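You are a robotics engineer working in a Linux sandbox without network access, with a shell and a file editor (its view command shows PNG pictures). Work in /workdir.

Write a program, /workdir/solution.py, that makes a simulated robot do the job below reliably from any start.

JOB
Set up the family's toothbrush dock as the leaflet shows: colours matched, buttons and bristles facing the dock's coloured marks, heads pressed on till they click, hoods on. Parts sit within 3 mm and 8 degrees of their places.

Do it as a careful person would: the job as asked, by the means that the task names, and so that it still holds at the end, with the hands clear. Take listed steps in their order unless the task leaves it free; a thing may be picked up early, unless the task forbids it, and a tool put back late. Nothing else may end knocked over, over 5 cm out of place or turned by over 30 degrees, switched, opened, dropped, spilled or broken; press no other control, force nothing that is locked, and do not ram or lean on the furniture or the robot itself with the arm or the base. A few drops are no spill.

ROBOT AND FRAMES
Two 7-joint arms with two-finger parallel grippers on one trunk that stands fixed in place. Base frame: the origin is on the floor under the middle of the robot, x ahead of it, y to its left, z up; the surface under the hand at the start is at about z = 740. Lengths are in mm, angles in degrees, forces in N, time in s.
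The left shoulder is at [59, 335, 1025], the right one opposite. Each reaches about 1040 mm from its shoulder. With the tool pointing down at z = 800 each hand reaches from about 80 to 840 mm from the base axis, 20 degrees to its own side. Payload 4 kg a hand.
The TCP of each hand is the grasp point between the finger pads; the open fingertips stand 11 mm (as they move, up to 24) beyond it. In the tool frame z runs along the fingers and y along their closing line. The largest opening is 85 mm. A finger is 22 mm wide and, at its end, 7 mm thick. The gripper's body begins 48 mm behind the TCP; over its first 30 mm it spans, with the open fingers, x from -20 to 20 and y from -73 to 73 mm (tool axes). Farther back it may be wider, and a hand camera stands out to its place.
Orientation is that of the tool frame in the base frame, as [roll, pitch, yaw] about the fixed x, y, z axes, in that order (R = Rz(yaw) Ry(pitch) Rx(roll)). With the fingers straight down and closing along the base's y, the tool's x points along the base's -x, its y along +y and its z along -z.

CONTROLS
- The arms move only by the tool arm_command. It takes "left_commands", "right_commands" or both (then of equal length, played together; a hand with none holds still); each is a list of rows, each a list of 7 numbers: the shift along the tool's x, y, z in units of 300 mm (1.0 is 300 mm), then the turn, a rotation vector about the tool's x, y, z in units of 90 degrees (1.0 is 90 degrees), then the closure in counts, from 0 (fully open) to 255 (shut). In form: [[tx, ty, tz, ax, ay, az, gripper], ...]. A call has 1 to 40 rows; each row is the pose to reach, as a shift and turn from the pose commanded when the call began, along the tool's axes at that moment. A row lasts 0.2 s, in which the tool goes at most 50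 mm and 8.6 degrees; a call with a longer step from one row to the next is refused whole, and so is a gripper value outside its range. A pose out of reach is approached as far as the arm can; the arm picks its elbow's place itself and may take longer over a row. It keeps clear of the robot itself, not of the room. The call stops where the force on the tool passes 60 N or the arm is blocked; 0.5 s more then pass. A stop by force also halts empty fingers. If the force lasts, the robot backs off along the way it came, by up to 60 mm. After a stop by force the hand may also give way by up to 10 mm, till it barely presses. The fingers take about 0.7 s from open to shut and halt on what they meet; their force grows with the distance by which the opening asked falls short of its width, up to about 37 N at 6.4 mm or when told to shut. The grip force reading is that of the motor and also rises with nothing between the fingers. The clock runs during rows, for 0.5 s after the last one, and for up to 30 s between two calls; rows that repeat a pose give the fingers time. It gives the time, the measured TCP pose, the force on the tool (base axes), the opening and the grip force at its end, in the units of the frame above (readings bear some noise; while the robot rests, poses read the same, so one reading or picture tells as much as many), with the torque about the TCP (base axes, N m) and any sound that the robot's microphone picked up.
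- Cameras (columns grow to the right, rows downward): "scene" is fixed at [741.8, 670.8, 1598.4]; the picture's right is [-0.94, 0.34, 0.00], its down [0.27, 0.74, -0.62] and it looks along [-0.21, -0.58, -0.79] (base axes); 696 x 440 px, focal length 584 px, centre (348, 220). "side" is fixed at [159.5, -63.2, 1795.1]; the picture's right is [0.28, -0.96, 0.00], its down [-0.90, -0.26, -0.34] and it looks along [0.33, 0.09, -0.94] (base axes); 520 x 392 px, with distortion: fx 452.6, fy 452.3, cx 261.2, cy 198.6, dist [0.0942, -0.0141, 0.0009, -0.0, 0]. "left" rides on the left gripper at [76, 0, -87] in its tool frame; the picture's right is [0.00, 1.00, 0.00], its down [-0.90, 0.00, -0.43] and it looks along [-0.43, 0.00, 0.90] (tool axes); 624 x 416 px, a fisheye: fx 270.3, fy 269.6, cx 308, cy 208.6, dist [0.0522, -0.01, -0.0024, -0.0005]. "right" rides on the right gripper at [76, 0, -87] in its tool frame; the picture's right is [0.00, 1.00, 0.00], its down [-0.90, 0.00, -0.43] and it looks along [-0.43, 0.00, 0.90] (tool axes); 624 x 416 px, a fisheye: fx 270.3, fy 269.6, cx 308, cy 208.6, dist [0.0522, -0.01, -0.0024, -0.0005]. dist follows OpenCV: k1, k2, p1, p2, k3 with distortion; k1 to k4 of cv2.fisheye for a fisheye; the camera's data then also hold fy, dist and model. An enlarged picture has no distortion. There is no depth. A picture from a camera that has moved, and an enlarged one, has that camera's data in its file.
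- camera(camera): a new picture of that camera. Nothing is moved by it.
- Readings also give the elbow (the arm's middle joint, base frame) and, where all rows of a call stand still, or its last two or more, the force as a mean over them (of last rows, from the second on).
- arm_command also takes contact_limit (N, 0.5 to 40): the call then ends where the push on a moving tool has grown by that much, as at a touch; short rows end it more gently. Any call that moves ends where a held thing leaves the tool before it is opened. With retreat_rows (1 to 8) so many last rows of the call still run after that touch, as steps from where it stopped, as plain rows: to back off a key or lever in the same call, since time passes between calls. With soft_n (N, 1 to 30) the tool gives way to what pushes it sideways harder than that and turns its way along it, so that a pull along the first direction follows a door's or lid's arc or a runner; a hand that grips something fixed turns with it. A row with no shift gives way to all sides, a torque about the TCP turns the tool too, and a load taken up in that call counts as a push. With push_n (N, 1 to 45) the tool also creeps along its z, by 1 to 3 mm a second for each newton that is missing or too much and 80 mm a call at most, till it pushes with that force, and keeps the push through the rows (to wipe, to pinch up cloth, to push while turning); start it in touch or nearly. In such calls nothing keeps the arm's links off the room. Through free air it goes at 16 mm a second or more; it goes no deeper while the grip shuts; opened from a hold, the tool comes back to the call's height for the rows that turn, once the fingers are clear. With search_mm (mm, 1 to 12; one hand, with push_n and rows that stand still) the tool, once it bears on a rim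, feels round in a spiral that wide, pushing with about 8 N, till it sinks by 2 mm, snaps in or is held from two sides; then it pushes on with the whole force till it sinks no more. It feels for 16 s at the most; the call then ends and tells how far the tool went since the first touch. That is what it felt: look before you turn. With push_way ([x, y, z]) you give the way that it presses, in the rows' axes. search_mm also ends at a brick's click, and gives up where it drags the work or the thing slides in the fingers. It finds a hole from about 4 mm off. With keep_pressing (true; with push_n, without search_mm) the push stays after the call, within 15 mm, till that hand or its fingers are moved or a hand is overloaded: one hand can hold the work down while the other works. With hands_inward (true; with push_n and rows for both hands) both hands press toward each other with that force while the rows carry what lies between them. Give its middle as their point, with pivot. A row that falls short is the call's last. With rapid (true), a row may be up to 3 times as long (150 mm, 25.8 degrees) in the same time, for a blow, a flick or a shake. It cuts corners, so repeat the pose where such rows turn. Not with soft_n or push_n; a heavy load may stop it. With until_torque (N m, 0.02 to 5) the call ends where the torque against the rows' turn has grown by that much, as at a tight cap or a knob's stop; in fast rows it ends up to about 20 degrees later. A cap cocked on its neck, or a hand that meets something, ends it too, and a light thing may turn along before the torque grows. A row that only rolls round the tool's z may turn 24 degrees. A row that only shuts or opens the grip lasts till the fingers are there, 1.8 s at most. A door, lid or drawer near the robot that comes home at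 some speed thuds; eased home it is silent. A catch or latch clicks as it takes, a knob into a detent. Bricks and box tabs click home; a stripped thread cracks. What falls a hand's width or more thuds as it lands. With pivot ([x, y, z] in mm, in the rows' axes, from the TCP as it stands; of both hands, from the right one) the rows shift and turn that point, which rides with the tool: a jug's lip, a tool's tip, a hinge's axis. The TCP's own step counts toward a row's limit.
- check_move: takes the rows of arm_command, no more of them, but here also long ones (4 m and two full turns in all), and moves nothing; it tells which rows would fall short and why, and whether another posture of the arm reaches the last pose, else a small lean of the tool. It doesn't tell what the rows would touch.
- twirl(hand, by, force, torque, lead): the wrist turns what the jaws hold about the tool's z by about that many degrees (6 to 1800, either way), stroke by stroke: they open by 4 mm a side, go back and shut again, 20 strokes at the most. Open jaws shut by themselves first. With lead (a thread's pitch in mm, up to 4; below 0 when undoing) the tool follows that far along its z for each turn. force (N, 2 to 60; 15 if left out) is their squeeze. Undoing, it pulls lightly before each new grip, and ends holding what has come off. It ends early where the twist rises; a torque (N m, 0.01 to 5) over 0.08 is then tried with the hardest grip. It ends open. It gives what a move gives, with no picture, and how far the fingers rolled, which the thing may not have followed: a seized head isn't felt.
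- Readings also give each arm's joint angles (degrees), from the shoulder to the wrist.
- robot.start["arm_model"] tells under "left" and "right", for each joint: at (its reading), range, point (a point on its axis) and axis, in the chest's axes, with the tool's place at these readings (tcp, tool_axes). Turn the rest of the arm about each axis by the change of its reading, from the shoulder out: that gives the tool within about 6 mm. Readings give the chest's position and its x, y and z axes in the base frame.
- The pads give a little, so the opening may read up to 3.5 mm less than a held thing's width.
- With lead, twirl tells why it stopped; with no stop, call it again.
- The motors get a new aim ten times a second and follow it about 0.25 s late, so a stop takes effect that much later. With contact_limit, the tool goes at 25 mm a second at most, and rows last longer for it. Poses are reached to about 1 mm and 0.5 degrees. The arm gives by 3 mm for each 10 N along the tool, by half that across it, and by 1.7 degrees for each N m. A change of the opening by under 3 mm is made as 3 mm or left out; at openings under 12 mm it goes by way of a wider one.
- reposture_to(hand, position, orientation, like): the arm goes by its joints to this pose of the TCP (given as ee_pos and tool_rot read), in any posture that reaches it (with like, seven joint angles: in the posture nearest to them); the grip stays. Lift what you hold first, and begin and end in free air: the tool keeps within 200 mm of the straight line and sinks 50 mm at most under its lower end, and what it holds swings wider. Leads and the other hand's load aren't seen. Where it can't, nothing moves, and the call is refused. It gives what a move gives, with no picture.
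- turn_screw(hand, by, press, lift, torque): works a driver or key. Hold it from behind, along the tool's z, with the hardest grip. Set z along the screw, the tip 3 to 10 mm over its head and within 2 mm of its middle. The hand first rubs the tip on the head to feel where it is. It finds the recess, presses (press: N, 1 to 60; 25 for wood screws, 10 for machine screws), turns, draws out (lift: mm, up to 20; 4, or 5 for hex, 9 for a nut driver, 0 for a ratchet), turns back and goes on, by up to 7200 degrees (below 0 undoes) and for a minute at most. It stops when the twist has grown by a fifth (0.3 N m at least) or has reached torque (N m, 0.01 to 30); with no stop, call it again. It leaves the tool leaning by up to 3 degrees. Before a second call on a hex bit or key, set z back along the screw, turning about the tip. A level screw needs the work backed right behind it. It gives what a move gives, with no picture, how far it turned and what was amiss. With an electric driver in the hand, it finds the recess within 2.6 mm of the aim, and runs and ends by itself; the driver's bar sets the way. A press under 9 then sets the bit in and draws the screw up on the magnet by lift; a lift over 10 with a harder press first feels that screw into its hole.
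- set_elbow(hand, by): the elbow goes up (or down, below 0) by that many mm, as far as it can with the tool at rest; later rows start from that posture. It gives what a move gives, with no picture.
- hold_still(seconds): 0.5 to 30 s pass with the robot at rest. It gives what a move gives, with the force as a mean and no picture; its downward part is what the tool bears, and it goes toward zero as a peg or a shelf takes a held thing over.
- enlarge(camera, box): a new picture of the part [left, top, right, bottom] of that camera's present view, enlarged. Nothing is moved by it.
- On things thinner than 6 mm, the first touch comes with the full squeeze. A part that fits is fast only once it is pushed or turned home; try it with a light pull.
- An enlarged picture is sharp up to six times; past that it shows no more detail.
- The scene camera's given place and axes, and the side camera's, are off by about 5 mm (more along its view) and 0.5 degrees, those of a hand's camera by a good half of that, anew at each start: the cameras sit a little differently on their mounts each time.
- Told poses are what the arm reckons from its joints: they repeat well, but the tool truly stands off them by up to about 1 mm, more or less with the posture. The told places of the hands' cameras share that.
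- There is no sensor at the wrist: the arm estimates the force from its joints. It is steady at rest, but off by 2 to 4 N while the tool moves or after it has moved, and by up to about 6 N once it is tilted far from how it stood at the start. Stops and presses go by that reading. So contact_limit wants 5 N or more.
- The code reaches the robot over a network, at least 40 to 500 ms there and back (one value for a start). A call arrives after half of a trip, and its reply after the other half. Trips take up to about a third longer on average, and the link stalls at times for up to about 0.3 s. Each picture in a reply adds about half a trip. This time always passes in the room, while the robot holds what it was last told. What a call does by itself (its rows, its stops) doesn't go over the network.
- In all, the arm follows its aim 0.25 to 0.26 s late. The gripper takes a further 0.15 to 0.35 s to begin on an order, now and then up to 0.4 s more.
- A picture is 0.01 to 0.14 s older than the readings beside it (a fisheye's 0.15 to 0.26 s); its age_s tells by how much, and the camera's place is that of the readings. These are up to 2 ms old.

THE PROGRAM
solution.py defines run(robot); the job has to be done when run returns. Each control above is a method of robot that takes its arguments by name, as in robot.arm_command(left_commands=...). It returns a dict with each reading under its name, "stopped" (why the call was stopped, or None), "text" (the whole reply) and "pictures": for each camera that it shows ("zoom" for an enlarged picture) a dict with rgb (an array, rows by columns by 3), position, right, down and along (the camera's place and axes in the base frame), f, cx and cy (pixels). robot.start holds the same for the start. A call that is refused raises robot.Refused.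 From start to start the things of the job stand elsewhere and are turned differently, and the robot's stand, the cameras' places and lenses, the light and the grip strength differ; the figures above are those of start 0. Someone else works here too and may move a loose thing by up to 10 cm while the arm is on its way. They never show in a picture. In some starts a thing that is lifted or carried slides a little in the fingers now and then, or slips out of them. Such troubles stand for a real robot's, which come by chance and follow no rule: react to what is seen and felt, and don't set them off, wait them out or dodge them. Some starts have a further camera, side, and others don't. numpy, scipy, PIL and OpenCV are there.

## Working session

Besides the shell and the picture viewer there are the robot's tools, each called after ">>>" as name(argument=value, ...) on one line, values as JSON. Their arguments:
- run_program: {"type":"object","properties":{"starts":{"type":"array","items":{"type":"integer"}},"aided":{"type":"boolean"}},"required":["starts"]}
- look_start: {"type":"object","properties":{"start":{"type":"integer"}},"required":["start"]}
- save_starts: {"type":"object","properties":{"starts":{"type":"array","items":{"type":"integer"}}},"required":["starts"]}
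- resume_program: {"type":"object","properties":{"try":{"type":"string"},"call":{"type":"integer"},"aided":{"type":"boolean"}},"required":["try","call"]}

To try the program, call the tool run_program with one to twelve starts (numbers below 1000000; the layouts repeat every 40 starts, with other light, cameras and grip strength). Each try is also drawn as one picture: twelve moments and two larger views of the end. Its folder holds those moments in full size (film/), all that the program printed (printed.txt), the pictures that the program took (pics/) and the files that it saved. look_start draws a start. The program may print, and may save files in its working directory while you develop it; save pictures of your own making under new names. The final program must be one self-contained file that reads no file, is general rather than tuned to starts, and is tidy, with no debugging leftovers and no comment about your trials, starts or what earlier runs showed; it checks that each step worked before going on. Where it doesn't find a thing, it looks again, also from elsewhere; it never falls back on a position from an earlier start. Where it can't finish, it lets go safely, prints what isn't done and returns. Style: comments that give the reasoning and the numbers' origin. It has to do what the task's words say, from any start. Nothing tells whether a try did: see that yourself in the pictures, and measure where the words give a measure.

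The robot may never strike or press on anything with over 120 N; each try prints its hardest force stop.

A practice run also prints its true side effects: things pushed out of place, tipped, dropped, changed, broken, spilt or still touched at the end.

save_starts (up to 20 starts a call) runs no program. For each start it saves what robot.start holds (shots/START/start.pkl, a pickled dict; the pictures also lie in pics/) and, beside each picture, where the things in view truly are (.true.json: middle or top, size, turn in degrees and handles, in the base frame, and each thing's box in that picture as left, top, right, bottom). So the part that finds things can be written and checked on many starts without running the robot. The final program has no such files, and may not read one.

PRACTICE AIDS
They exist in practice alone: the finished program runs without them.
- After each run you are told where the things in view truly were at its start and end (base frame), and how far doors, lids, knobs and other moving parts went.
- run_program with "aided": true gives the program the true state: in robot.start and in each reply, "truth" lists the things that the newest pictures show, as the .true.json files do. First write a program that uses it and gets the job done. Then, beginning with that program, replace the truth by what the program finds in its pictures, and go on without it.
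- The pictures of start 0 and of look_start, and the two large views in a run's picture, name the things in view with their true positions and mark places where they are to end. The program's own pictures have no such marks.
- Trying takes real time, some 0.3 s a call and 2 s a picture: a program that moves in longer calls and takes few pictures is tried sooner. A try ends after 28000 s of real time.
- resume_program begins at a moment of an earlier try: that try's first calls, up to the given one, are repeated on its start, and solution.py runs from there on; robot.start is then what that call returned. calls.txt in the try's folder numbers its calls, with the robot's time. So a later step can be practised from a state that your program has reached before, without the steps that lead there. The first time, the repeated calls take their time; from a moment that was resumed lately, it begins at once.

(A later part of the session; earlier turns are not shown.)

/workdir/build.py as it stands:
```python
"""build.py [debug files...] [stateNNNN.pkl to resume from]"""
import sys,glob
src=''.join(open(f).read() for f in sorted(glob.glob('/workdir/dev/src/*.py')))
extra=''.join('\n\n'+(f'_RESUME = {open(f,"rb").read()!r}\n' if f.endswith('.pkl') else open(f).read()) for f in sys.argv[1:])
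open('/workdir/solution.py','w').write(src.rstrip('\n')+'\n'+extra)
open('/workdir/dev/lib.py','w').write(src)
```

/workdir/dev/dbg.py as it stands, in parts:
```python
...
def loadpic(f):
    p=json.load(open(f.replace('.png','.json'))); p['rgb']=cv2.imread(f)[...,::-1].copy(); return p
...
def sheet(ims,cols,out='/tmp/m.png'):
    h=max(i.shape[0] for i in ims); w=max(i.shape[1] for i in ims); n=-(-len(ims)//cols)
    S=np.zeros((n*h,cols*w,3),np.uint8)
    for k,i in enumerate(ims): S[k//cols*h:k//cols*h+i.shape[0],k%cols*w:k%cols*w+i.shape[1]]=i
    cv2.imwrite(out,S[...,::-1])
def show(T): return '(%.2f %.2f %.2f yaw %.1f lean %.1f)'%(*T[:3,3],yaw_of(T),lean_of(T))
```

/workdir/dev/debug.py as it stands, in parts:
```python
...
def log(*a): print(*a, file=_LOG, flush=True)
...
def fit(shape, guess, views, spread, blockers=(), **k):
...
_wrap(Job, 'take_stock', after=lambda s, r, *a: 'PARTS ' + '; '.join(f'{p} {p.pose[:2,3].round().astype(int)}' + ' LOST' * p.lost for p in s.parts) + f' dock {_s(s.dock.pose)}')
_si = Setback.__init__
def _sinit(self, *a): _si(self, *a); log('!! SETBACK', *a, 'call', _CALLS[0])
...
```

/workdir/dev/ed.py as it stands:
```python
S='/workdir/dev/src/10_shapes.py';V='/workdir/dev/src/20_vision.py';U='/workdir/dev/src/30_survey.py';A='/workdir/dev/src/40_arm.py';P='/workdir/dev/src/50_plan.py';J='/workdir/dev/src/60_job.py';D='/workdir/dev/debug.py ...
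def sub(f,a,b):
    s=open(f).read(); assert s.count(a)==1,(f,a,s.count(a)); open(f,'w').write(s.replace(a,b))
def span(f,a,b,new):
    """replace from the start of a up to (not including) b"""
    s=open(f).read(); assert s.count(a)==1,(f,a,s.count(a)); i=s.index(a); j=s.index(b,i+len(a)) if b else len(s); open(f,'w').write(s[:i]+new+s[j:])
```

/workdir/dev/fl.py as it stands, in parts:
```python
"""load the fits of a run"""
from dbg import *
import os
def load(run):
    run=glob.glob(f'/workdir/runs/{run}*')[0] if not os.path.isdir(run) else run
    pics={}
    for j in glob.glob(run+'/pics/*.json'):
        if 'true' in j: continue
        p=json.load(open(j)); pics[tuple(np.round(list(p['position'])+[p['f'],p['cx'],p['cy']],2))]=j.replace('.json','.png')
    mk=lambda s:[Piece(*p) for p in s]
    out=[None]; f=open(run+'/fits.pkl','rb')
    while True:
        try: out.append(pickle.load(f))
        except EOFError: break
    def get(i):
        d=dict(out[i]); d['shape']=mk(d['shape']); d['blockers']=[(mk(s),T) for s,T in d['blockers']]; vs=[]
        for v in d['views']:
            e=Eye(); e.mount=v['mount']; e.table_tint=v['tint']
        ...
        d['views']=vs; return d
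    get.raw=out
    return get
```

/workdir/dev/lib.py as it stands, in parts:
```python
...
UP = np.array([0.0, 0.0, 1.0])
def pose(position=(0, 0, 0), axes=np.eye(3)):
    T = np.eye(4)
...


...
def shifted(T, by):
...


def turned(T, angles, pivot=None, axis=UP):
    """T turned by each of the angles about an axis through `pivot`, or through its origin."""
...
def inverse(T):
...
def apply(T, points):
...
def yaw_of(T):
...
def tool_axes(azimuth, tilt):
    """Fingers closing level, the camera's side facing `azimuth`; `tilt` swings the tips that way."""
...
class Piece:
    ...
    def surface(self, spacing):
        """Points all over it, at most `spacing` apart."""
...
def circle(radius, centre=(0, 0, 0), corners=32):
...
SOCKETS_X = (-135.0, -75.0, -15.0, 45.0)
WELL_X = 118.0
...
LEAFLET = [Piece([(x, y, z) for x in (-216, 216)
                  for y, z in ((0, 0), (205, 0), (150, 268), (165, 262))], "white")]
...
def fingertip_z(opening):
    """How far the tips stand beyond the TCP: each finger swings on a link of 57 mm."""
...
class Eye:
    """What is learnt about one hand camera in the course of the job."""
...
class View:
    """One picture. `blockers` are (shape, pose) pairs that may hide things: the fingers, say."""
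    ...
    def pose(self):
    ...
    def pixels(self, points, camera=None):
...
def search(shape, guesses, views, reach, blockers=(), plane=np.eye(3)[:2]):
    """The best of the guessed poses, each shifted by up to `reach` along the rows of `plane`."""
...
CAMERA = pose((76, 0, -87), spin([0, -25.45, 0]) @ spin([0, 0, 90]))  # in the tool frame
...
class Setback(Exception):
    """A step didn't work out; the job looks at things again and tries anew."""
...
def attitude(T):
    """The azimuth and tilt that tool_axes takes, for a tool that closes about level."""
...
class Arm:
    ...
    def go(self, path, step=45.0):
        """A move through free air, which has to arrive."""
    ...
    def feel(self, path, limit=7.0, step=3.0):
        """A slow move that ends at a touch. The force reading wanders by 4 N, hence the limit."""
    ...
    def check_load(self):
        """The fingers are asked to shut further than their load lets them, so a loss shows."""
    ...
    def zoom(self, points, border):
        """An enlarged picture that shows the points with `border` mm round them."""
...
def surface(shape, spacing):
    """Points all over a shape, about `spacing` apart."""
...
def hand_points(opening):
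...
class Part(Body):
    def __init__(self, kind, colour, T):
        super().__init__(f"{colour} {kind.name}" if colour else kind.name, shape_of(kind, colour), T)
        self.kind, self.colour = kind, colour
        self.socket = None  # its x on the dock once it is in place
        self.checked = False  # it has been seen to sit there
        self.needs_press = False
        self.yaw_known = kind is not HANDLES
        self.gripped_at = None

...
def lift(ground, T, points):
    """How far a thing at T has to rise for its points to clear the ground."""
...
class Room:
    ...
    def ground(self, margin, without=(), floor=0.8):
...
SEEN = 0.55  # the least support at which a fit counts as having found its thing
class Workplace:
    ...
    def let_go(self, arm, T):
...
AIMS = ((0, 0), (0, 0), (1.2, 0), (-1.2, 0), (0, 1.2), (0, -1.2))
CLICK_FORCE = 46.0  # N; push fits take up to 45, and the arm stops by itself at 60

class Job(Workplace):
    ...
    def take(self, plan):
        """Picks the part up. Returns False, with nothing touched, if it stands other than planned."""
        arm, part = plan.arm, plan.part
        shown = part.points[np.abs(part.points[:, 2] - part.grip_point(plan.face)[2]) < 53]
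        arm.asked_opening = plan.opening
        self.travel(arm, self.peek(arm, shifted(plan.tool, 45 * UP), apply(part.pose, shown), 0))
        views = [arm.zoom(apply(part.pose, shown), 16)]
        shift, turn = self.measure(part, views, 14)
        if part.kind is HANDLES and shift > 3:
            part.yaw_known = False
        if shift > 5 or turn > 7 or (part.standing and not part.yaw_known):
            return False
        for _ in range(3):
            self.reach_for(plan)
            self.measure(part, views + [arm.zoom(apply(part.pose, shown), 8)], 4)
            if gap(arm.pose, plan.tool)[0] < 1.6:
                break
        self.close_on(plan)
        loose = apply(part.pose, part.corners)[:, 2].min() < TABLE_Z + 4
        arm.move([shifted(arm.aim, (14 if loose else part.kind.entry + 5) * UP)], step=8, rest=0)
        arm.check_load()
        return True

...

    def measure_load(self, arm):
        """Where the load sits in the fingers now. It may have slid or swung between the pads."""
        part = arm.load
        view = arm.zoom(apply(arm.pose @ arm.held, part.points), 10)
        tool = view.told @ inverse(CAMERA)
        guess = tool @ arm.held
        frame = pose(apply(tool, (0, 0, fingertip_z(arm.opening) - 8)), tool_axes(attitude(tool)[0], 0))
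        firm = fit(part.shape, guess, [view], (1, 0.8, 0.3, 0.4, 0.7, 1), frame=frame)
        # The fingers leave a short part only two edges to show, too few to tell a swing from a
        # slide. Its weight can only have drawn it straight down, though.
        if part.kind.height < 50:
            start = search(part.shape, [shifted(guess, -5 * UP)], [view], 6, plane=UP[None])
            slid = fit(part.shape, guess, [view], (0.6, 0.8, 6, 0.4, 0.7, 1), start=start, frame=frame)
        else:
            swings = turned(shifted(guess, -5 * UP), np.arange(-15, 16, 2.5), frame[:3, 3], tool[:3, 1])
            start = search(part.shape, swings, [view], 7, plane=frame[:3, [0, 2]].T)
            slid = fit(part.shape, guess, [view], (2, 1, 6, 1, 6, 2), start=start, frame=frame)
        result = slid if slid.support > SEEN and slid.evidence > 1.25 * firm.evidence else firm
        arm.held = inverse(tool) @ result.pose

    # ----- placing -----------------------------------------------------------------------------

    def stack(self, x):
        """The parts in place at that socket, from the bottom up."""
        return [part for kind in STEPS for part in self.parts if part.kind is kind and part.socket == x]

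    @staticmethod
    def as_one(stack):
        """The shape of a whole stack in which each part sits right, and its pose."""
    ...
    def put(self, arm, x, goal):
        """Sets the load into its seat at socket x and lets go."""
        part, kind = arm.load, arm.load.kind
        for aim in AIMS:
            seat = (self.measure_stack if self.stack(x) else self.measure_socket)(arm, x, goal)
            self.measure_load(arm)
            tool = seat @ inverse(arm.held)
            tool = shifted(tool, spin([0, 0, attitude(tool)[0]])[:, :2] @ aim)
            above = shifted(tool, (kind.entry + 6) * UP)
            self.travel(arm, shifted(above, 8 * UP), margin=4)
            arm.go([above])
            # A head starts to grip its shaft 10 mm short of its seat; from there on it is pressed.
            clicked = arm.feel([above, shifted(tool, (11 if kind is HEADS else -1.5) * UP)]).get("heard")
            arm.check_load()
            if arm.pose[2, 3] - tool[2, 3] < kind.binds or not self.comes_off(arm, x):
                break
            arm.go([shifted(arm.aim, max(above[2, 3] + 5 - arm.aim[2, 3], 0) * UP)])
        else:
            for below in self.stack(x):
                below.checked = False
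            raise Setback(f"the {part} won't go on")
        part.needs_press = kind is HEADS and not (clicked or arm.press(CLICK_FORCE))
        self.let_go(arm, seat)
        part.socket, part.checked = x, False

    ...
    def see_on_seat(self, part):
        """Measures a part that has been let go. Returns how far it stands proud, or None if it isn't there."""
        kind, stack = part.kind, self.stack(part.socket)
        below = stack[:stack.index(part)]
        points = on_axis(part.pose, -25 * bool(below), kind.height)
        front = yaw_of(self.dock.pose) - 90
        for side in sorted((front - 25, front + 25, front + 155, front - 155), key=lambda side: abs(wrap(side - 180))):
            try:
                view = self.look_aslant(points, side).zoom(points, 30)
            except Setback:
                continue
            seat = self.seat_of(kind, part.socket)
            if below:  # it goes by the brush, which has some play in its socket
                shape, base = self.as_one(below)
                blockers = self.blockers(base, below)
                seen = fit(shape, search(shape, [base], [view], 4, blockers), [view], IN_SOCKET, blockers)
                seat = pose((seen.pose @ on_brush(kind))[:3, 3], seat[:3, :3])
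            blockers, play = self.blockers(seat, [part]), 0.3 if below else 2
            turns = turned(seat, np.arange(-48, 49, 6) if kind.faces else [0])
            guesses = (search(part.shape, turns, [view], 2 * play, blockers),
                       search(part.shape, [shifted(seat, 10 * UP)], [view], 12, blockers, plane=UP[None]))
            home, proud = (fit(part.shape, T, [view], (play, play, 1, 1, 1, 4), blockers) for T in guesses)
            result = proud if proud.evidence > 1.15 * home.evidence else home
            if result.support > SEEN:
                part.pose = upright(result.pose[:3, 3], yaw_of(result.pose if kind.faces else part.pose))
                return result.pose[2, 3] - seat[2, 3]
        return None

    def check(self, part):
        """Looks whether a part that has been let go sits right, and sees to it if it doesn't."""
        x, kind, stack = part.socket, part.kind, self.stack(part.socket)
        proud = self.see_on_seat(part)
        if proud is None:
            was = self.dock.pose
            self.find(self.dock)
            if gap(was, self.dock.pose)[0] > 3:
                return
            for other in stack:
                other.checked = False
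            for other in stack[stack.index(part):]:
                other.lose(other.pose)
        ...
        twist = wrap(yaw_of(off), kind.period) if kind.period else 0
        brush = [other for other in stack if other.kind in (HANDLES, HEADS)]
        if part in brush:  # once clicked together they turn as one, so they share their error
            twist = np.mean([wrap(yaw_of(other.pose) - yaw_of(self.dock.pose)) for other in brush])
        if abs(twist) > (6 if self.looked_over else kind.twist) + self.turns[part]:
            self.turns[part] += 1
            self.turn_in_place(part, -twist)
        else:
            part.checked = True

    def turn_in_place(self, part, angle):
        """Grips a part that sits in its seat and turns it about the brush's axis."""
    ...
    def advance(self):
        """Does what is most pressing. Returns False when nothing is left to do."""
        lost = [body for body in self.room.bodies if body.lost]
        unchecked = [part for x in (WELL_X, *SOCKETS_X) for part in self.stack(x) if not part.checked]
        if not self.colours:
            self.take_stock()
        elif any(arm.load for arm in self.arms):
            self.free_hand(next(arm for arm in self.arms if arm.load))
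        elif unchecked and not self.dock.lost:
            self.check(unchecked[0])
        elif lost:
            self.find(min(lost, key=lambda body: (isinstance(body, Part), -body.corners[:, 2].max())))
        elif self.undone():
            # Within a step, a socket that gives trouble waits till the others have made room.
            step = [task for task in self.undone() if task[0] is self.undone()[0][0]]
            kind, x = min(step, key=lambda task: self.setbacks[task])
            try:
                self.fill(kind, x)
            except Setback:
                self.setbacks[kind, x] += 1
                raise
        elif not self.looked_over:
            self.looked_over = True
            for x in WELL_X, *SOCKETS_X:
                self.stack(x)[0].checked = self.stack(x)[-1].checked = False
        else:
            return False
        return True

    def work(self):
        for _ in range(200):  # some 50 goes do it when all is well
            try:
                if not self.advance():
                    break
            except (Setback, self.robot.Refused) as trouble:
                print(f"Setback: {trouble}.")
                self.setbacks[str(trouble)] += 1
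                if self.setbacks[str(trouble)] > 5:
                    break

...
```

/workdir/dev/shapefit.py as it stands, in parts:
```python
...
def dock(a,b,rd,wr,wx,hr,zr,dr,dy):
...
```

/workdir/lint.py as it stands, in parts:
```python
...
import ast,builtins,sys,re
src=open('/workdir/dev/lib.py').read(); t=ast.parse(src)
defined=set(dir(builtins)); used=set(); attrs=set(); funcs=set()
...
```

```bash
cd /workdir && cat > /tmp/e4.py <<'EOF'
import sys; sys.path.insert(0,'/workdir/dev')
from ed import *
span(J,'''    def measure_load(self, arm):''','''    # ----- placing''','''    def measure_load(self, arm):
        """Finds how the load sits in the fingers, where it may have slid or swung. Returns whether it did."""
        part = arm.load
        for reach in 7, 24:
            view = arm.zoom(apply(arm.pose @ arm.held, part.points), reach + 3)
            tool = view.told @ inverse(CAMERA)
            guess = tool @ arm.held
            frame = pose(apply(tool, (0, 0, fingertip_z(arm.opening) - 8)), tool_axes(attitude(tool)[0], 0))
            firm = fit(part.shape, guess, [view], (1, 0.8, 0.3, 0.4, 0.7, 1), frame=frame)
            # The fingers leave a short part only two edges to show, too few to tell a swing from a
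            # slide. Its weight will have drawn it straight down, though.
            if part.kind.height < 50 and reach < 10:
                start, spread = search(part.shape, [shifted(guess, -5 * UP)], [view], 6, plane=UP[None]), DRAWN_DOWN
            else:
                swings = turned(shifted(guess, -5 * UP), np.arange(-15, 16, 2.5), frame[:3, 3], tool[:3, 1])
                start, spread = search(part.shape, swings, [view], reach, plane=frame[:3, [0, 2]].T), SWUNG
            slid = fit(part.shape, guess, [view], np.multiply(spread, reach / 7), start=start, frame=frame)
            result = slid if slid.support > SEEN and slid.evidence > 1.25 * firm.evidence else firm
            if result.support > 0.45:  # the fingers' shadows blur part of the outline
                arm.held = inverse(tool) @ result.pose
                return True
        return False

''')
sub(J,'''CLICK_FORCE = 46.0''','''DRAWN_DOWN, SWUNG = (0.6, 0.8, 6, 0.4, 0.7, 1), (2, 1, 6, 1, 6, 2)  # spreads of a load that has slid
CLICK_FORCE = 46.0''')
sub(J,'''            self.measure_load(arm)
            tool = seat @''','''            if not self.measure_load(arm):
                raise Setback(f"the {part} has shifted in the fingers")
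            tool = seat @''')
span(J,'''        self.measure_load(arm)
        tool = goal @''','''        arm.check_load()
        self.let_go(arm, part.rested''','''        seen = self.measure_load(arm)
        tool = goal @ inverse(arm.held)
        tool = shifted(tool, max(lift(self.room.ground(0, [part]), tool, hand_points(round(arm.opening))), 0) * UP)
        if seen:
            arm.go([shifted(tool, 10 * UP)])
        arm.feel([shifted(tool, -2 * UP)], step=2)
''')
EOF
python3 /tmp/e4.py && python3 build.py dev/debug.py && python3 lint.py && cat > /tmp/t7.py <<'EOF'
import sys; sys.path.insert(0,'/workdir/dev')
from fl import *
L=load('023_start11'); f=L(64); view=f['views'][0]; guess=f['guess']; frame=f['k']['frame']; tool=view.told@inverse(CAMERA)
swings = turned(shifted(guess, -5 * UP), np.arange(-15, 16, 2.5), frame[:3, 3], tool[:3, 1])
start=search(f['shape'], swings, [view], 24, plane=frame[:3, [0, 2]].T)
r=fit(f['shape'], guess, [view], np.multiply(SWUNG, 24 / 7), start=start, frame=frame); print(show(r.pose), r.support)
EOF
python3 /tmp/t7.py
```

```text
undefined set()
unused set()
self attrs unknown set()
long lines [1263, 1269]
(514.06 -77.53 754.94 yaw -177.7 lean 5.6) 0.6204379562043796
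```

```bash
cd /workdir && cat > /tmp/e5.py <<'EOF'
import sys; sys.path.insert(0,'/workdir/dev')
from ed import *
sub(P,'''        self.checked = False  # it has been seen to sit there
''','''        self.checked = False  # it has been seen to sit there
        self.doubts = 0  # looks in a row that didn't confirm that
''')
sub(J,'''        unchecked = [part for x in (WELL_X, *SOCKETS_X) for part in self.stack(x) if not part.checked]
''','''        unchecked = [part for x in (WELL_X, *SOCKETS_X) for part in self.stack(x)
                     if not part.checked and part.doubts < 4]
''')
sub(J,'''        proud = self.see_on_seat(part)
''','''        part.doubts += 1
        proud = self.see_on_seat(part)
''')
sub(J,'''        else:
            part.checked = True
''','''        else:
            part.checked, part.doubts = True, 0
''')
sub(J,'part.socket, part.checked = x, False','part.socket, part.checked, part.doubts = x, False, 0')
sub(J,'''        front = yaw_of(self.dock.pose) - 90
''','''        front, view = yaw_of(self.dock.pose) - 90, None
''')
sub(J,'''                return result.pose[2, 3] - seat[2, 3]
        return None
''','''                return result.pose[2, 3] - seat[2, 3]
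        if view is None:
            raise Setback(f"no place to look at the {part} from")
        return None
''')
sub(J,'''            except (Setback, self.robot.Refused) as trouble:
                print''','''            # A picture that shows nothing of use may also leave the arithmetic with nothing to go on.
            except (Setback, self.robot.Refused, ValueError, IndexError, cv2.error) as trouble:
                print''')
sub(D,"_si = Setback.__init__","""_adv = Job.advance
def _advance(s):
    try: return _adv(s)
    except (ValueError, IndexError, cv2.error): log('!! ERROR', traceback.format_exc()); raise
Job.advance = _advance
_si = Setback.__init__""")
EOF
python3 /tmp/e5.py && python3 build.py dev/debug.py && python3 lint.py; grep -B6 -A4 "no way round" runs/023_start11/log.txt | cut -c1-170; sed -n '1263,1275p' dev/lib.py | awk 'length>118'
```

```text
undefined set()
unused set()
self attrs unknown set()
long lines [1264, 1270]
    fit30 read_button (744.6 -8.5 750.6 y92.0 l0.0)>(744.8 -8.4 750.7 y95.6 l0.0) s=0.72 e=75
FILL handle -75.0 call 149 real 270
      #151 l look_from (345.2 516.3 1019.1 az-75 t0) e[ 1.6  1.6 -2.9] w85.2 F[ 0.  -0.8 -1.1] J[-36   6  -3 105   0  68 108]
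      #152 l look_from (343.4 514.7 1022.2 az-75 t0) e[-0.2  0.   0.2] w85.2 F[-1.3 -0.3 -0.5] J[-36   6  -3 104   0  70 108]
    fit31 measure (474.1 442.1 740.0 y0.0 l0.0)>(473.9 442.1 740.6 y-0.5 l0.0) s=0.92 e=174
    fit32 read_button (473.9 442.1 740.6 y-147.0 l0.0)>(473.8 442.1 740.9 y-144.2 l0.0) s=0.85 e=184
!! SETBACK no way round the walls call 153
      #156 l look_from (366.3 491.1 973.4 az75 t-0) e[-0.1  0.8  0.5] w85.2 F[ 0.9 -0.5  0.2] J[-19  10  10 110  -2  60 -44]
    fit33 measure (473.8 442.9 740.9 y-144.2 l0.0)>(473.7 443.0 741.4 y-150.0 l0.0) s=0.94 e=181
    fit34 read_button (473.7 443.0 741.4 y-147.2 l0.0)>(473.7 443.0 741.4 y-148.1 l0.0) s=0.91 e=220
  TAKE pink handle (473.7 443.0 741.4 y-148.1 l0.0) left face [255.    0.   26.5] tilt 30 open 42.5 cost 1.8 goal (748.9 -69.1 750.4 y95.0 l0.0)
            found += [plan._replace(cost=plan.cost + then.cost) for then in onward(self.picks(arms, stand_in, there))[:1]]
        yield self.relays(arms, part, (-90, 90), lambda picks: [pick for pick in picks if usable(upright_tilt(pick.held))])
```

>>> run_program(starts=[6,11,12,13], aided=true)

```text
start 6: the program ran to its end; ended at 1418 s after 794 calls; force stops 0; side effects: none; picture: runs/024_start6/film.png
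truly, at the start (base frame, mm): toothbrush dock middle [881.0, 132.0, 757.0], turned -12.0 degrees; rinsing beaker middle [638.0, -3.0, 780.0], turned 167.0 degrees; teal toothbrush handle middle [760.0, 392.0, 825.0], turned -90.0 degrees; teal collar ring middle [654.0, 297.0, 744.0], turned 104.0 degrees; bristle hood middle [524.0, 155.0, 754.0], turned -127.0 degrees; pink toothbrush handle middle [640.0, 525.0, 825.0], turned -156.0 degrees; pink collar ring middle [467.0, 286.0, 744.0], turned 162.0 degrees; bristle hood middle [528.0, -15.0, 754.0], turned -113.0 degrees; yellow toothbrush handle middle [647.0, 352.0, 825.0], turned -6.0 degrees; yellow collar ring middle [612.0, 449.0, 744.0], turned 93.0 degrees; bristle hood middle [512.0, 207.0, 754.0], turned 37.0 degrees; red toothbrush handle middle [480.0, 371.0, 825.0], turned -138.0 degrees; red collar ring middle [696.0, 282.0, 744.0], turned -143.0 degrees; bristle hood middle [637.0, -255.0, 754.0], turned -28.0 degrees; toothbrush head middle [539.0, -107.0, 793.0], turned -93.0 degrees; toothbrush head middle [536.0, -157.0, 793.0], turned -93.0 degrees
truly, at the end (base frame, mm): toothbrush dock middle [881.0, 132.0, 757.0], turned -12.0 degrees; rinsing beaker middle [996.0, 107.0, 802.0], turned 154.0 degrees; teal toothbrush handle middle [749.0, 160.0, 833.0], turned -12.0 degrees; teal collar ring middle [749.0, 160.0, 893.0], turned 150.0 degrees; bristle hood middle [865.0, 130.0, 961.0], turned 166.0 degrees; pink toothbrush handle middle [807.0, 147.0, 833.0], turned -13.0 degrees; pink collar ring middle [808.0, 147.0, 893.0], turned 74.0 degrees; bristle hood middle [925.0, 118.0, 961.0], turned -13.0 degrees; yellow toothbrush handle middle [866.0, 135.0, 833.0], turned -11.0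 degrees; yellow collar ring middle [866.0, 135.0, 893.0], turned -103.0 degrees; bristle hood middle [806.0, 142.0, 961.0], turned -11.0 degrees; red toothbrush handle middle [925.0, 122.0, 833.0], turned -12.0 degrees; red collar ring middle [925.0, 122.0, 893.0], turned -96.0 degrees; bristle hood middle [748.0, 156.0, 961.0], turned -11.0 degrees; toothbrush head middle [748.0, 158.0, 935.0], turned -12.0 degrees; toothbrush head middle [866.0, 132.0, 935.0], turned -14.0 degrees
Setback: the pink handle won't go on.
Setback: the yellow collar ring slipped out of the fingers.
Setback: the head slipped out of the fingers.
The dock is set up.

start 11: the program ran to its end; ended at 1822 s after 879 calls; force stops 0; side effects: none; picture: runs/024_start11/film.png
truly, at the start (base frame, mm): toothbrush dock middle [742.0, 7.0, 757.0], turned 95.0 degrees; rinsing beaker middle [488.0, -225.0, 780.0], turned 125.0 degrees; teal toothbrush handle middle [671.0, 489.0, 825.0], turned -95.0 degrees; teal collar ring middle [538.0, 59.0, 744.0], turned 30.0 degrees; bristle hood middle [611.0, 214.0, 754.0], turned -35.0 degrees; pink toothbrush handle middle [473.0, 442.0, 825.0], turned -149.0 degrees; pink collar ring middle [620.0, 316.0, 744.0], turned -47.0 degrees; bristle hood middle [519.0, -3.0, 754.0], turned 31.0 degrees; yellow toothbrush handle middle [786.0, 365.0, 825.0], turned -79.0 degrees; yellow collar ring middle [533.0, 297.0, 744.0], turned -69.0 degrees; bristle hood middle [591.0, -13.0, 754.0], turned 140.0 degrees; red toothbrush handle middle [561.0, 378.0, 825.0], turned -65.0 degrees; red collar ring middle [496.0, 204.0, 744.0], turned -134.0 degrees; bristle hood middle [643.0, -18.0, 754.0], turned -40.0 degrees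; toothbrush head middle [594.0, -157.0, 793.0], turned -80.0 degrees; toothbrush head middle [603.0, -206.0, 793.0], turned -80.0 degrees
truly, at the end (base frame, mm): toothbrush dock middle [742.0, 7.0, 757.0], turned 95.0 degrees; rinsing beaker middle [732.0, 125.0, 802.0], turned -154.0 degrees; teal toothbrush handle middle [754.0, -127.0, 833.0], turned 95.0 degrees; teal collar ring middle [755.0, -127.0, 893.0], turned -40.0 degrees; bristle hood middle [759.0, -127.0, 961.0], turned -85.0 degrees; pink toothbrush handle middle [749.0, -67.0, 833.0], turned 95.0 degrees; pink collar ring middle [749.0, -67.0, 893.0], turned -12.0 degrees; bristle hood middle [748.0, -8.0, 961.0], turned -84.0 degrees; yellow toothbrush handle middle [744.0, -8.0, 833.0], turned 95.0 degrees; yellow collar ring middle [744.0, -8.0, 893.0], turned -19.0 degrees; bristle hood middle [753.0, -67.0, 961.0], turned 96.0 degrees; red toothbrush handle middle [738.0, 51.0, 833.0], turned 95.0 degrees; red collar ring middle [738.0, 51.0, 893.0], turned -68.0 degrees; bristle hood middle [743.0, 52.0, 961.0], turned -83.0 degrees; toothbrush head middle [741.0, 52.0, 935.0], turned 96.0 degrees; toothbrush head middle [757.0, -127.0, 935.0], turned 95.0 degrees
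Setback: the teal handle won't go on.
Setback: the teal handle isn't where it was.
Setback: the yellow collar ring isn't where it was.
Setback: the head slipped out of the fingers.
Setback: the head slipped out of the fingers.
The dock is set up.

start 12: the program ran to its end; ended at 1087 s after 591 calls; force stops 0; side effects: none; picture: runs/024_start12/film.png
truly, at the start (base frame, mm): toothbrush dock middle [635.0, -98.0, 757.0], turned -81.0 degrees; rinsing beaker middle [777.0, -36.0, 780.0], turned 178.0 degrees; teal toothbrush handle middle [793.0, 166.0, 825.0], turned -37.0 degrees; teal collar ring middle [529.0, -35.0, 744.0], turned 45.0 degrees; bristle hood middle [633.0, 107.0, 754.0], turned 102.0 degrees; pink toothbrush handle middle [603.0, 246.0, 825.0], turned -93.0 degrees; pink collar ring middle [493.0, 285.0, 744.0], turned 57.0 degrees; bristle hood middle [524.0, 115.0, 754.0], turned -54.0 degrees; yellow toothbrush handle middle [698.0, 132.0, 825.0], turned -18.0 degrees; yellow collar ring middle [531.0, -99.0, 744.0], turned -31.0 degrees; bristle hood middle [407.0, -138.0, 754.0], turned 175.0 degrees; red toothbrush handle middle [643.0, 151.0, 825.0], turned -94.0 degrees; red collar ring middle [508.0, 21.0, 744.0], turned -27.0 degrees; bristle hood middle [447.0, -1.0, 754.0], turned -42.0 degrees; toothbrush head middle [428.0, -281.0, 793.0], turned -70.0 degrees; toothbrush head middle [445.0, -328.0, 793.0], turned -70.0 degrees
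truly, at the end (base frame, mm): toothbrush dock middle [635.0, -98.0, 757.0], turned -81.0 degrees; rinsing beaker middle [655.0, -214.0, 802.0], turned 113.0 degrees; teal toothbrush handle middle [613.0, 35.0, 833.0], turned -81.0 degrees; teal collar ring middle [613.0, 36.0, 893.0], turned 113.0 degrees; bristle hood middle [629.0, -83.0, 961.0], turned 99.0 degrees; pink toothbrush handle middle [623.0, -24.0, 833.0], turned -81.0 degrees; pink collar ring middle [623.0, -23.0, 893.0], turned -69.0 degrees; bristle hood middle [609.0, 35.0, 961.0], turned -85.0 degrees; yellow toothbrush handle middle [633.0, -83.0, 833.0], turned -81.0 degrees; yellow collar ring middle [632.0, -82.0, 893.0], turned -111.0 degrees; bristle hood middle [638.0, -143.0, 961.0], turned 99.0 degrees; red toothbrush handle middle [643.0, -142.0, 833.0], turned -81.0 degrees; red collar ring middle [643.0, -142.0, 893.0], turned -108.0 degrees; bristle hood middle [618.0, -25.0, 961.0], turned -80.0 degrees; toothbrush head middle [640.0, -143.0, 935.0], turned -81.0 degrees; toothbrush head middle [630.0, -83.0, 935.0], turned -81.0 degrees
The dock is set up.

start 13: the program ran to its end; ended at 1267 s after 696 calls; force stops 0; side effects: none; picture: runs/024_start13/film.png
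truly, at the start (base frame, mm): toothbrush dock middle [781.0, 73.0, 757.0], turned 7.0 degrees; rinsing beaker middle [723.0, -360.0, 780.0], turned -116.0 degrees; teal toothbrush handle middle [740.0, 372.0, 825.0], turned -72.0 degrees; teal collar ring middle [410.0, 346.0, 744.0], turned 15.0 degrees; bristle hood middle [724.0, -124.0, 754.0], turned -103.0 degrees; pink toothbrush handle middle [473.0, 328.0, 825.0], turned -124.0 degrees; pink collar ring middle [639.0, -65.0, 744.0], turned 8.0 degrees; bristle hood middle [498.0, -35.0, 754.0], turned 156.0 degrees; yellow toothbrush handle middle [725.0, 246.0, 825.0], turned -52.0 degrees; yellow collar ring middle [519.0, 190.0, 744.0], turned -34.0 degrees; bristle hood middle [641.0, -106.0, 754.0], turned -70.0 degrees; red toothbrush handle middle [610.0, 339.0, 825.0], turned -87.0 degrees; red collar ring middle [563.0, 210.0, 744.0], turned 36.0 degrees; bristle hood middle [527.0, 5.0, 754.0], turned -173.0 degrees; toothbrush head middle [463.0, -194.0, 793.0], turned -102.0 degrees; toothbrush head middle [453.0, -242.0, 793.0], turned -102.0 degrees
truly, at the end (base frame, mm): toothbrush dock middle [781.0, 73.0, 757.0], turned 7.0 degrees; rinsing beaker middle [899.0, 87.0, 802.0], turned -23.0 degrees; teal toothbrush handle middle [646.0, 57.0, 833.0], turned 7.0 degrees; teal collar ring middle [646.0, 57.0, 893.0], turned -113.0 degrees; bristle hood middle [825.0, 73.0, 961.0], turned -175.0 degrees; pink toothbrush handle middle [706.0, 65.0, 833.0], turned 7.0 degrees; pink collar ring middle [706.0, 66.0, 893.0], turned 59.0 degrees; bristle hood middle [706.0, 61.0, 961.0], turned -173.0 degrees; yellow toothbrush handle middle [766.0, 71.0, 833.0], turned 7.0 degrees; yellow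 collar ring middle [766.0, 71.0, 893.0], turned -118.0 degrees; bristle hood middle [646.0, 52.0, 961.0], turned 7.0 degrees; red toothbrush handle middle [825.0, 78.0, 833.0], turned 10.0 degrees; red collar ring middle [825.0, 78.0, 893.0], turned 88.0 degrees; bristle hood middle [766.0, 66.0, 961.0], turned -173.0 degrees; toothbrush head middle [825.0, 75.0, 935.0], turned 5.0 degrees; toothbrush head middle [766.0, 69.0, 935.0], turned 7.0 degrees
Setback: the dock isn't where it was.
Setback: the beaker isn't where it was.
The dock is set up.
```

```bash
cd /workdir; ./sm 024_start6 024_start11 024_start12 024_start13 | cut -c1-110; grep -B22 "won't go on" runs/024_start6/log.txt | cut -c1-150 | grep -v "truth\|measure_load"
```

```text
== 024_start6
!! no place to look from #41
!! no place to look from #46
!! no way round the walls #87
 SETDOWN (629 -0 740 y-90 l0) #96
!! no way round the walls #164
 SETDOWN (584 69 740 y-90 l0) #177
!! SLID pink handle by [-1. -0.3 -3.2] tool [-2.5 0.3 2.2] t0 #197
!! SLID pink handle by [-2.2 0.4 -1. ] tool [-2.3 -0.4 -0.5] t5 #234
!! the pink handle won't go on #244
 SETDOWN (825.3 276.8 740.4 y15.9 l1.7) #244
!! the yellow collar ring slipped out of the fingers #349
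 suspects [(0.56, [625, 321, 740]), (0.31, [547, -79, 740]), (0.09, [517, -88, 740])]
 FOUND yellow collar ring (623 317.6 750.1 y28.4 l92.2)
 SETDOWN (653 -153 751.8 y-101.5 l0) #428
!! the head slipped out of the fingers #518
 suspects [(0.95, [767, -0, 740]), (0.49, [515, -98, 740]), (0.42, [476, -154, 740]), (0.38, [471, -222, 740])
 FOUND head (767.9 0.3 741.3 y-24.6 l0.1)
END calls 794
END calls 794 real 1277
== 024_start11
 SETDOWN (503 -96 740 y165 l0) #92
 SETDOWN (560 141 740 y120 l0) #205
!! SLID teal handle by [ 2. 6.7 -12.6] tool [-0.4 -5.6 13.3] t7 #227
!! SLID teal handle by [-1.6 -0.8 -1.7] tool [-2.3 0.2 0.5] t11 #251
!! the teal handle won't go on #275
 SETDOWN (743.8 -253.4 740.2 y103.8 l1.1) #275
!! the teal handle isn't where it was #286
 suspects [(0.94, [751, -231, 740])]
 FOUND teal handle (750.9 -231.4 741.1 y0.2 l0)
!! the yellow collar ring isn't where it was #347
 suspects [(0.88, [489, 324, 740])]
 FOUND yellow collar ring (488.7 324.4 740 y0.1 l0)
 SETDOWN (512 99 740 y-135 l0) #493
 SETDOWN (512 99 740 y-135 l0) #541
!! the head slipped out of the fingers #543
 suspects [(0.89, [566, -95, 740]), (0.26, [610, -242, 756])]
 FOUND head (595.3 -111.9 747.3 y152 l90.7)
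 SETDOWN (599 90 740 y105.5 l0) #571
!! the head slipped out of the fingers #573
 suspects [(0.85, [514, 106, 740]), (0.49, [594, -186, 756])]
 FOUND head (526.8 74.3 746.6 y110.4 l90.5)
 SETDOWN (599 90 740 y73.8 l0) #636
 SETDOWN (512 99 740 y-0 l0) #682
!! SLID hood by [-1.2 0.6 2.2] tool [-0.4 -0.8 -2.4] t1 #771
END calls 879
END calls 879 real 1535
== 024_start12
END calls 591
END calls 591 real 975
== 024_start13
!! SLID beaker by [-19.4 -1.8 7.6] tool [ -2.4 -0.4 -20.7] t28 #73
!! the dock isn't where it was #75
 SETDOWN (616.8 258 740.1 y165.2 l0.3) #75
 FOUND dock (780.5 73.2 740 y6.7 l0)
!! the beaker isn't where it was #99
 suspects [(0.91, [614, 219, 740]), (0.88, [630, 207, 740]), (0.85, [648, 313, 740]), (0.8, [650, 177, 740])]
 FOUND beaker (614.8 217.3 740 y-0.8 l0)
END calls 696
END calls 696 real 1142
      #229 l carry_to_dock (797.3 147.2 935.8 az2 t38) e[ 0.1 -0.6 -0.2] w25.6 F[-1.2 -1.8 -2.7] J[ 41  51  45  73 -36  32   3]
    fit71 measure_socket (880.5 131.2 741.5 y-12.5 l0.0)>(880.6 131.2 741.4 y-12.4 l0.0) s=0.99 e=224
   seat (807.4 147.4 750.7 y-12.4 l0.0)
      #232 l put (796.8 147.9 922.5 az2 t38) e[-0.4 -0.6 -0.4] w25.6 F[-1.7 -2.  -2.9] J[ 41  52  44  74 -36  31   4]
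      #233 l put (796.6 148.8 915.4 az2 t38) e[-0.6  0.3  0.5] w25.6 F[-0.7 -1.7 -3.5] J[ 41  52  44  74 -37  30   4]
!! SLID pink handle by [-2.2  0.4 -1. ] tool [-2.3 -0.4 -0.5] t5 call 234
      #234 l put (797.6 148.4 909.4 az2 t39) e[ 0.4 -0.1 27. ] w25.6 F[ 0.  -0.9 -3. ] J[ 41  52  43  75 -37  28   4] STOP the force on the tool chang
      #235 l comes_off (797.0 148.7 926.2 az2 t38) e[-0.6  0.3 -0.2] w25.6 F[-0.5  0.1 -5.2] J[ 41  51  44  73 -36  31   3]
      #236 l put (797.0 148.7 926.2 az2 t38) e[-0.4  0.2 -0.1] w25.6 F[-0.5 -0.1 -5.1] J[ 41  51  44  73 -36  31   3]
      #237 l carry_to_dock (796.9 147.4 935.5 az2 t38) e[-0.2 -0.4 -0.6] w25.6 F[-0.6 -1.4 -1.9] J[ 41  51  44  72 -35  32   3]
    fit74 measure_socket (880.2 130.8 741.4 y-12.4 l0.0)>(880.4 131.0 741.5 y-12.4 l0.0) s=0.98 e=221
   seat (807.1 147.7 750.9 y-12.4 l0.0)
      #240 l put (796.3 147.0 923.0 az1 t38) e[-0.3  0.6 -0.5] w25.6 F[-2.1 -1.4 -2.9] J[ 41  51  43  73 -35  30   3]
      #241 l put (796.6 146.6 915.3 az1 t38) e[ 0.   0.2 -0.2] w25.6 F[-2.  -0.7 -2.8] J[ 40  52  43  74 -36  30   4]
      #242 l put (796.4 146.4 909.1 az2 t39) e[-0.2 -0.  26.1] w25.6 F[-1.3 -0.5 -1. ] J[ 40  52  42  75 -36  28   4] STOP the force on the tool chang
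      #243 l comes_off (796.5 146.7 925.5 az1 t38) e[ 0.1  0.3 -0.6] w25.6 F[-1.5 -1.1 -2.2] J[ 41  51  43  73 -35  30   3]
      #244 l put (796.5 146.7 925.5 az1 t38) e[ 0.1  0.2 -0.4] w25.6 F[-1.5 -1.  -2.1] J[ 41  51  43  73 -35  30   3]
!! SETBACK the pink handle won't go on call 244
```

```bash
cd /workdir && sed -n '/PUT call 19/,/call 234/p' runs/024_start6/log.txt | grep -E "measure_load|truth|SLID|STOP|seat " | cut -c1-150 | head -30; echo; sed -n '/SLID teal handle by \[  2/,/call 251/p' runs/024_start11/log.txt | grep -E "measure_load|truth|SLID|STOP" | cut -c1-150 | head -16; echo; sed -n '/SLID beaker/,/FIND/p' runs/024_start13/log.txt | cut -c1-150 | head -20
```

```text
        truth pink handle [585  70 839] y-90 t0
!! SLID pink handle by [-1.  -0.3 -3.2] tool [-2.5  0.3  2.2] t0 call 197
        truth pink handle [807 148 882] y-8 t0
   seat (807.4 147.6 750.8 y-12.5 l0.0)
    fit60 measure_load (807.4 148.4 802.5 y-12.4 l0.3)>(806.4 148.4 802.2 y-12.5 l0.5) s=0.49 e=12
    fit61 measure_load (807.4 148.4 802.5 y-12.4 l0.3)>(789.1 144.6 801.2 y-12.2 l7.9) s=0.72 e=42
      #202 l put (798.7 147.5 909.7 az2 t38) e[ 0.7 -0.1 27.2] w25.6 F[-1.6 -1.3 -1.3] J[ 41  53  45  74 -41  30   7] STOP the force on the tool chang
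        truth pink handle [814 150 885] y-9 t8
   seat (807.1 147.6 750.3 y-12.4 l0.0)
    fit63 measure_load (807.7 148.7 802.5 y-12.5 l0.5)>(807.8 148.4 802.5 y-12.4 l0.4) s=0.71 e=40
    fit64 measure_load (807.7 148.7 802.5 y-12.5 l0.5)>(807.9 148.1 802.6 y-11.8 l0.3) s=0.73 e=42
      #210 l put (797.7 147.7 909.3 az2 t38) e[ 0.2  0.2 27.2] w25.6 F[-2.3 -0.9 -0.9] J[ 41  53  45  74 -40  30   6] STOP the force on the tool chang
   seat (807.2 147.9 750.8 y-12.5 l0.0)
    fit66 measure_load (805.9 147.9 802.4 y-12.9 l0.4)>(806.0 147.6 802.3 y-12.8 l0.5) s=0.68 e=35
    fit67 measure_load (805.9 147.9 802.4 y-12.9 l0.4)>(806.2 147.0 802.7 y-12.3 l0.6) s=0.73 e=41
      #218 l put (798.2 147.6 909.2 az2 t38) e[-0.3 -0.3 26.5] w25.6 F[-1.4 -2.  -2.2] J[ 41  53  44  74 -39  30   5] STOP the force on the tool chang
   seat (807.4 148.3 751.0 y-12.4 l0.0)
    fit69 measure_load (807.0 148.4 803.2 y-12.7 l0.2)>(807.1 147.9 803.3 y-12.6 l0.1) s=0.79 e=49
    fit70 measure_load (807.0 148.4 803.2 y-12.7 l0.2)>(807.4 147.5 803.5 y-12.2 l0.2) s=0.79 e=49
      #226 l put (796.3 148.6 909.2 az2 t38) e[ 0.2  0.4 26.5] w25.6 F[-1.5 -2.6 -0.3] J[ 41  52  43  75 -38  28   5] STOP the force on the tool chang
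        truth pink handle [812 149 885] y-9 t5
   seat (807.4 147.4 750.7 y-12.4 l0.0)
    fit72 measure_load (807.0 147.3 802.5 y-12.5 l0.2)>(807.2 146.9 802.5 y-12.4 l0.1) s=0.81 e=51
    fit73 measure_load (807.0 147.3 802.5 y-12.5 l0.2)>(807.3 146.7 802.6 y-12.3 l0.2) s=0.80 e=48
!! SLID pink handle by [-2.2  0.4 -1. ] tool [-2.3 -0.4 -0.5] t5 call 234

!! SLID teal handle by [  2.    6.7 -12.6] tool [-0.4 -5.6 13.3] t7 call 227
        truth teal handle [ 757 -121  871] y102 t7
    fit72 measure_load (754.8 -128.6 801.8 y94.9 l0.2)>(757.1 -128.2 801.8 y94.9 l1.3) s=0.12 e=-50
    fit73 measure_load (754.8 -128.6 801.8 y94.9 l0.2)>(737.3 -134.7 789.5 y94.5 l10.3) s=0.67 e=33
      #233 r put (742.3 -132.9 919.4 az21 t30) e[-0.1  0.6 26.6] w25.2 F[-0.6 -0.4  3. ] J[ 27  43  22  78 -33  35  30] STOP the force on the tool cha
        truth teal handle [ 759 -120  885] y104 t12
    fit75 measure_load (754.1 -128.6 801.3 y95.3 l0.1)>(753.6 -129.1 801.2 y95.3 l0.5) s=0.68 e=33
    fit76 measure_load (754.1 -128.6 801.3 y95.3 l0.1)>(761.0 -126.1 799.0 y95.8 l3.3) s=0.58 e=25
      #241 r put (743.8 -132.9 919.4 az21 t31) e[ 1.2  0.3 26.8] w25.2 F[-2.2 -1.1  1.9] J[ 26  42  21  78 -33  34  30] STOP the force on the tool cha
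    fit78 measure_load (754.8 -129.3 801.2 y95.2 l0.3)>(753.8 -129.8 801.1 y95.1 l0.7) s=0.63 e=28
    fit79 measure_load (754.8 -129.3 801.2 y95.2 l0.3)>(734.9 -139.3 800.7 y95.9 l10.0) s=0.57 e=23
      #249 r put (743.5 -132.8 919.4 az21 t31) e[-0.2  0.  27.1] w25.2 F[-1.3 -2.1  2.8] J[ 26  42  20  78 -32  34  30] STOP the force on the tool cha
!! SLID teal handle by [-1.6 -0.8 -1.7] tool [-2.3  0.2  0.5] t11 call 251

!! SLID beaker by [-19.4  -1.8   7.6] tool [ -2.4  -0.4 -20.7] t28 call 73
      #74 r carry_to_dock (893.6 85.0 881.8 az6 t62) e[ 0.  -0.1 -0.1] w55.2 F[ 0.2  0.2 -0.9] J[ 45  73  35  46  22  14 -63]
        truth rinsing beaker [878  85 848] y-43 t28
    fit19 measure_socket (787.4 66.0 740.0 y6.7 l0.0)>(787.8 65.5 740.1 y6.3 l0.0) s=0.13 e=-28
!! SETBACK the dock isn't where it was call 75
  SETDOWN (616.8 258.0 740.1 y165.2 l0.3) call 75
      #78 r set_down (616.3 254.0 850.7 az90 t62) e[-0.8 -0.1 -0.3] w55.2 F[-0.6 -0.3 -2.5] J[  5  92 -84  59  44  33  52]
        truth rinsing beaker [615 240 816] y40 t28
    fit20 measure_load (615.7 258.2 769.7 y165.0 l0.4)>(615.9 258.1 769.7 y165.0 l0.4) s=0.09 e=-91
    fit21 measure_load (615.7 258.2 769.7 y165.0 l0.4)>(618.6 226.7 772.9 y167.9 l22.9) s=0.47 e=17
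    fit22 measure_load (615.9 258.1 770.0 y165.0 l0.4)>(616.0 258.0 770.0 y165.1 l0.4) s=0.14 e=-78
    fit23 measure_load (615.9 258.1 770.0 y165.0 l0.4)>(615.7 235.7 763.4 y164.2 l18.0) s=0.38 e=-6
      #81 r set_down (616.8 254.6 821.5 az90 t62) e[-0.4  0.5  2.5] w55.2 F[-0.5 -0.4  2.7] J[  6  94 -84  58  44  32  54]
      #82 r set_down (616.8 254.6 821.5 az90 t62) e[0. 0. 0.] w55.2 F[-0.1 -0.2  0.5] J[  6  94 -84  58  44  32  54]
        truth rinsing beaker [615 217 780] y44 t0
      #83 r grip (616.8 254.6 821.5 az90 t62) e w65.2 F[-0.3  0.3  0.4] J[  6  94 -84  58  44  32  54]
      #84 r let_go (616.4 254.8 847.1 az90 t62) e[-0.4  0.2  0.1] w65.2 F[ 0.2 -1.8 -1.3] J[  6  92 -84  59  43  32  52]
FIND dock (780.2 71.6 740.0 y6.7 l0.0) call 84 real 154
```

```bash
cd /workdir && python3 mont.py /tmp/m.png 4 0.85 runs/024_start6/f060_0.jpg runs/024_start6/f061_0.jpg runs/024_start6/f063_0.jpg runs/024_start6/f069_0.jpg runs/024_start11/f073_0.jpg runs/024_start11/f075_0.jpg runs/024_start13/f021_0.jpg runs/024_start13/f023_0.jpg
```

```text
(no output)
```

View /tmp/m.png

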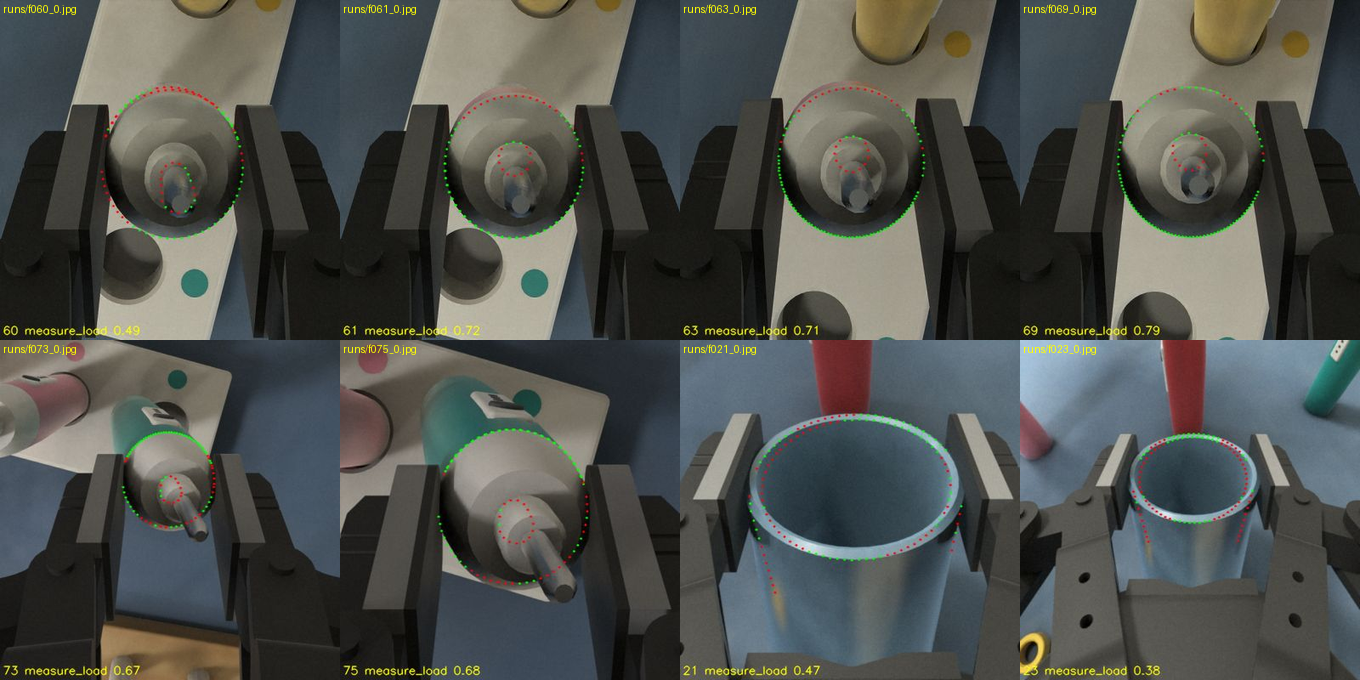

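```bash
cd /workdir && sed -n '/FILL beaker/,/SLID beaker/p' runs/024_start13/log.txt | cut -c1-150 | grep -v fit | tail -9; cat > /tmp/t8.py <<'EOF'
import sys; sys.path.insert(0,'/workdir/dev')
from fl import *
ims=[]
for run in '024_start13','024_start6':
    d=pickle.load(open(sorted(glob.glob(f'/workdir/runs/{run}/state*.pkl'))[0],'rb')); T=d['fixed'][2][0]; print(show(T))
    fs=sorted(glob.glob(f'/workdir/runs/{run}/pics/*_right.png'))
    for f in fs[2:4]:
        e=Eye(); e.mount=d['arms'][0][0]; v=View(loadpic(f),e); im=v.rgb.copy()
        for p in v.pixels(apply(T,LEAFLET[0].surface(14))): cv2.circle(im,tuple(np.int32(p)),0,(255,0,0),-1)
        ims.append(im[:300,60:560])
sheet(ims,2)
EOF
python3 /tmp/t8.py
```

```text
      #687 r look_from (707.2 160.4 1003.7 az15 t45) e[ 0.5 -0.5  0.5] w85.2 F[-0.4 -0.4  0. ] J[ 62  51  40  59 -16  35 -21]
   off 0.5 (-0.9 -1.3 0.5 y2.7 l0.0)
      #690 r look_from (762.3 -73.5 1006.1 az15 t30) e[-0.1  0.1  0.5] w85.2 F[ 0.6 -0.4  1. ] J[ 33  44  27  59 -21  51   6]
CHECK hood 45.0 call 691
      #693 r look_from (706.6 156.9 1011.0 az15 t45) e[-0.4 -0.   0.6] w85.2 F[ 0.5  0.3 -0.6] J[ 62  50  40  59 -16  36 -20]
   off -0.5 (-1.2 -1.0 0.5 y-1.1 l0.0)
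      #695 r park (400.8 -480.4 1030.7 az0 t0) e[ 0.8 -0.4  0.7] w85.2 F[ 0.3 -2.1 -0.1] J[  9  11  40 100  -7  72  33]
      elbow right J[  9  11  40 100  -7  72  33]
END calls 696 real 1142
(839.00 -255.00 740.00 yaw -80.0 lean 0.0)
(746.00 -174.00 740.00 yaw -102.0 lean 0.0)
```

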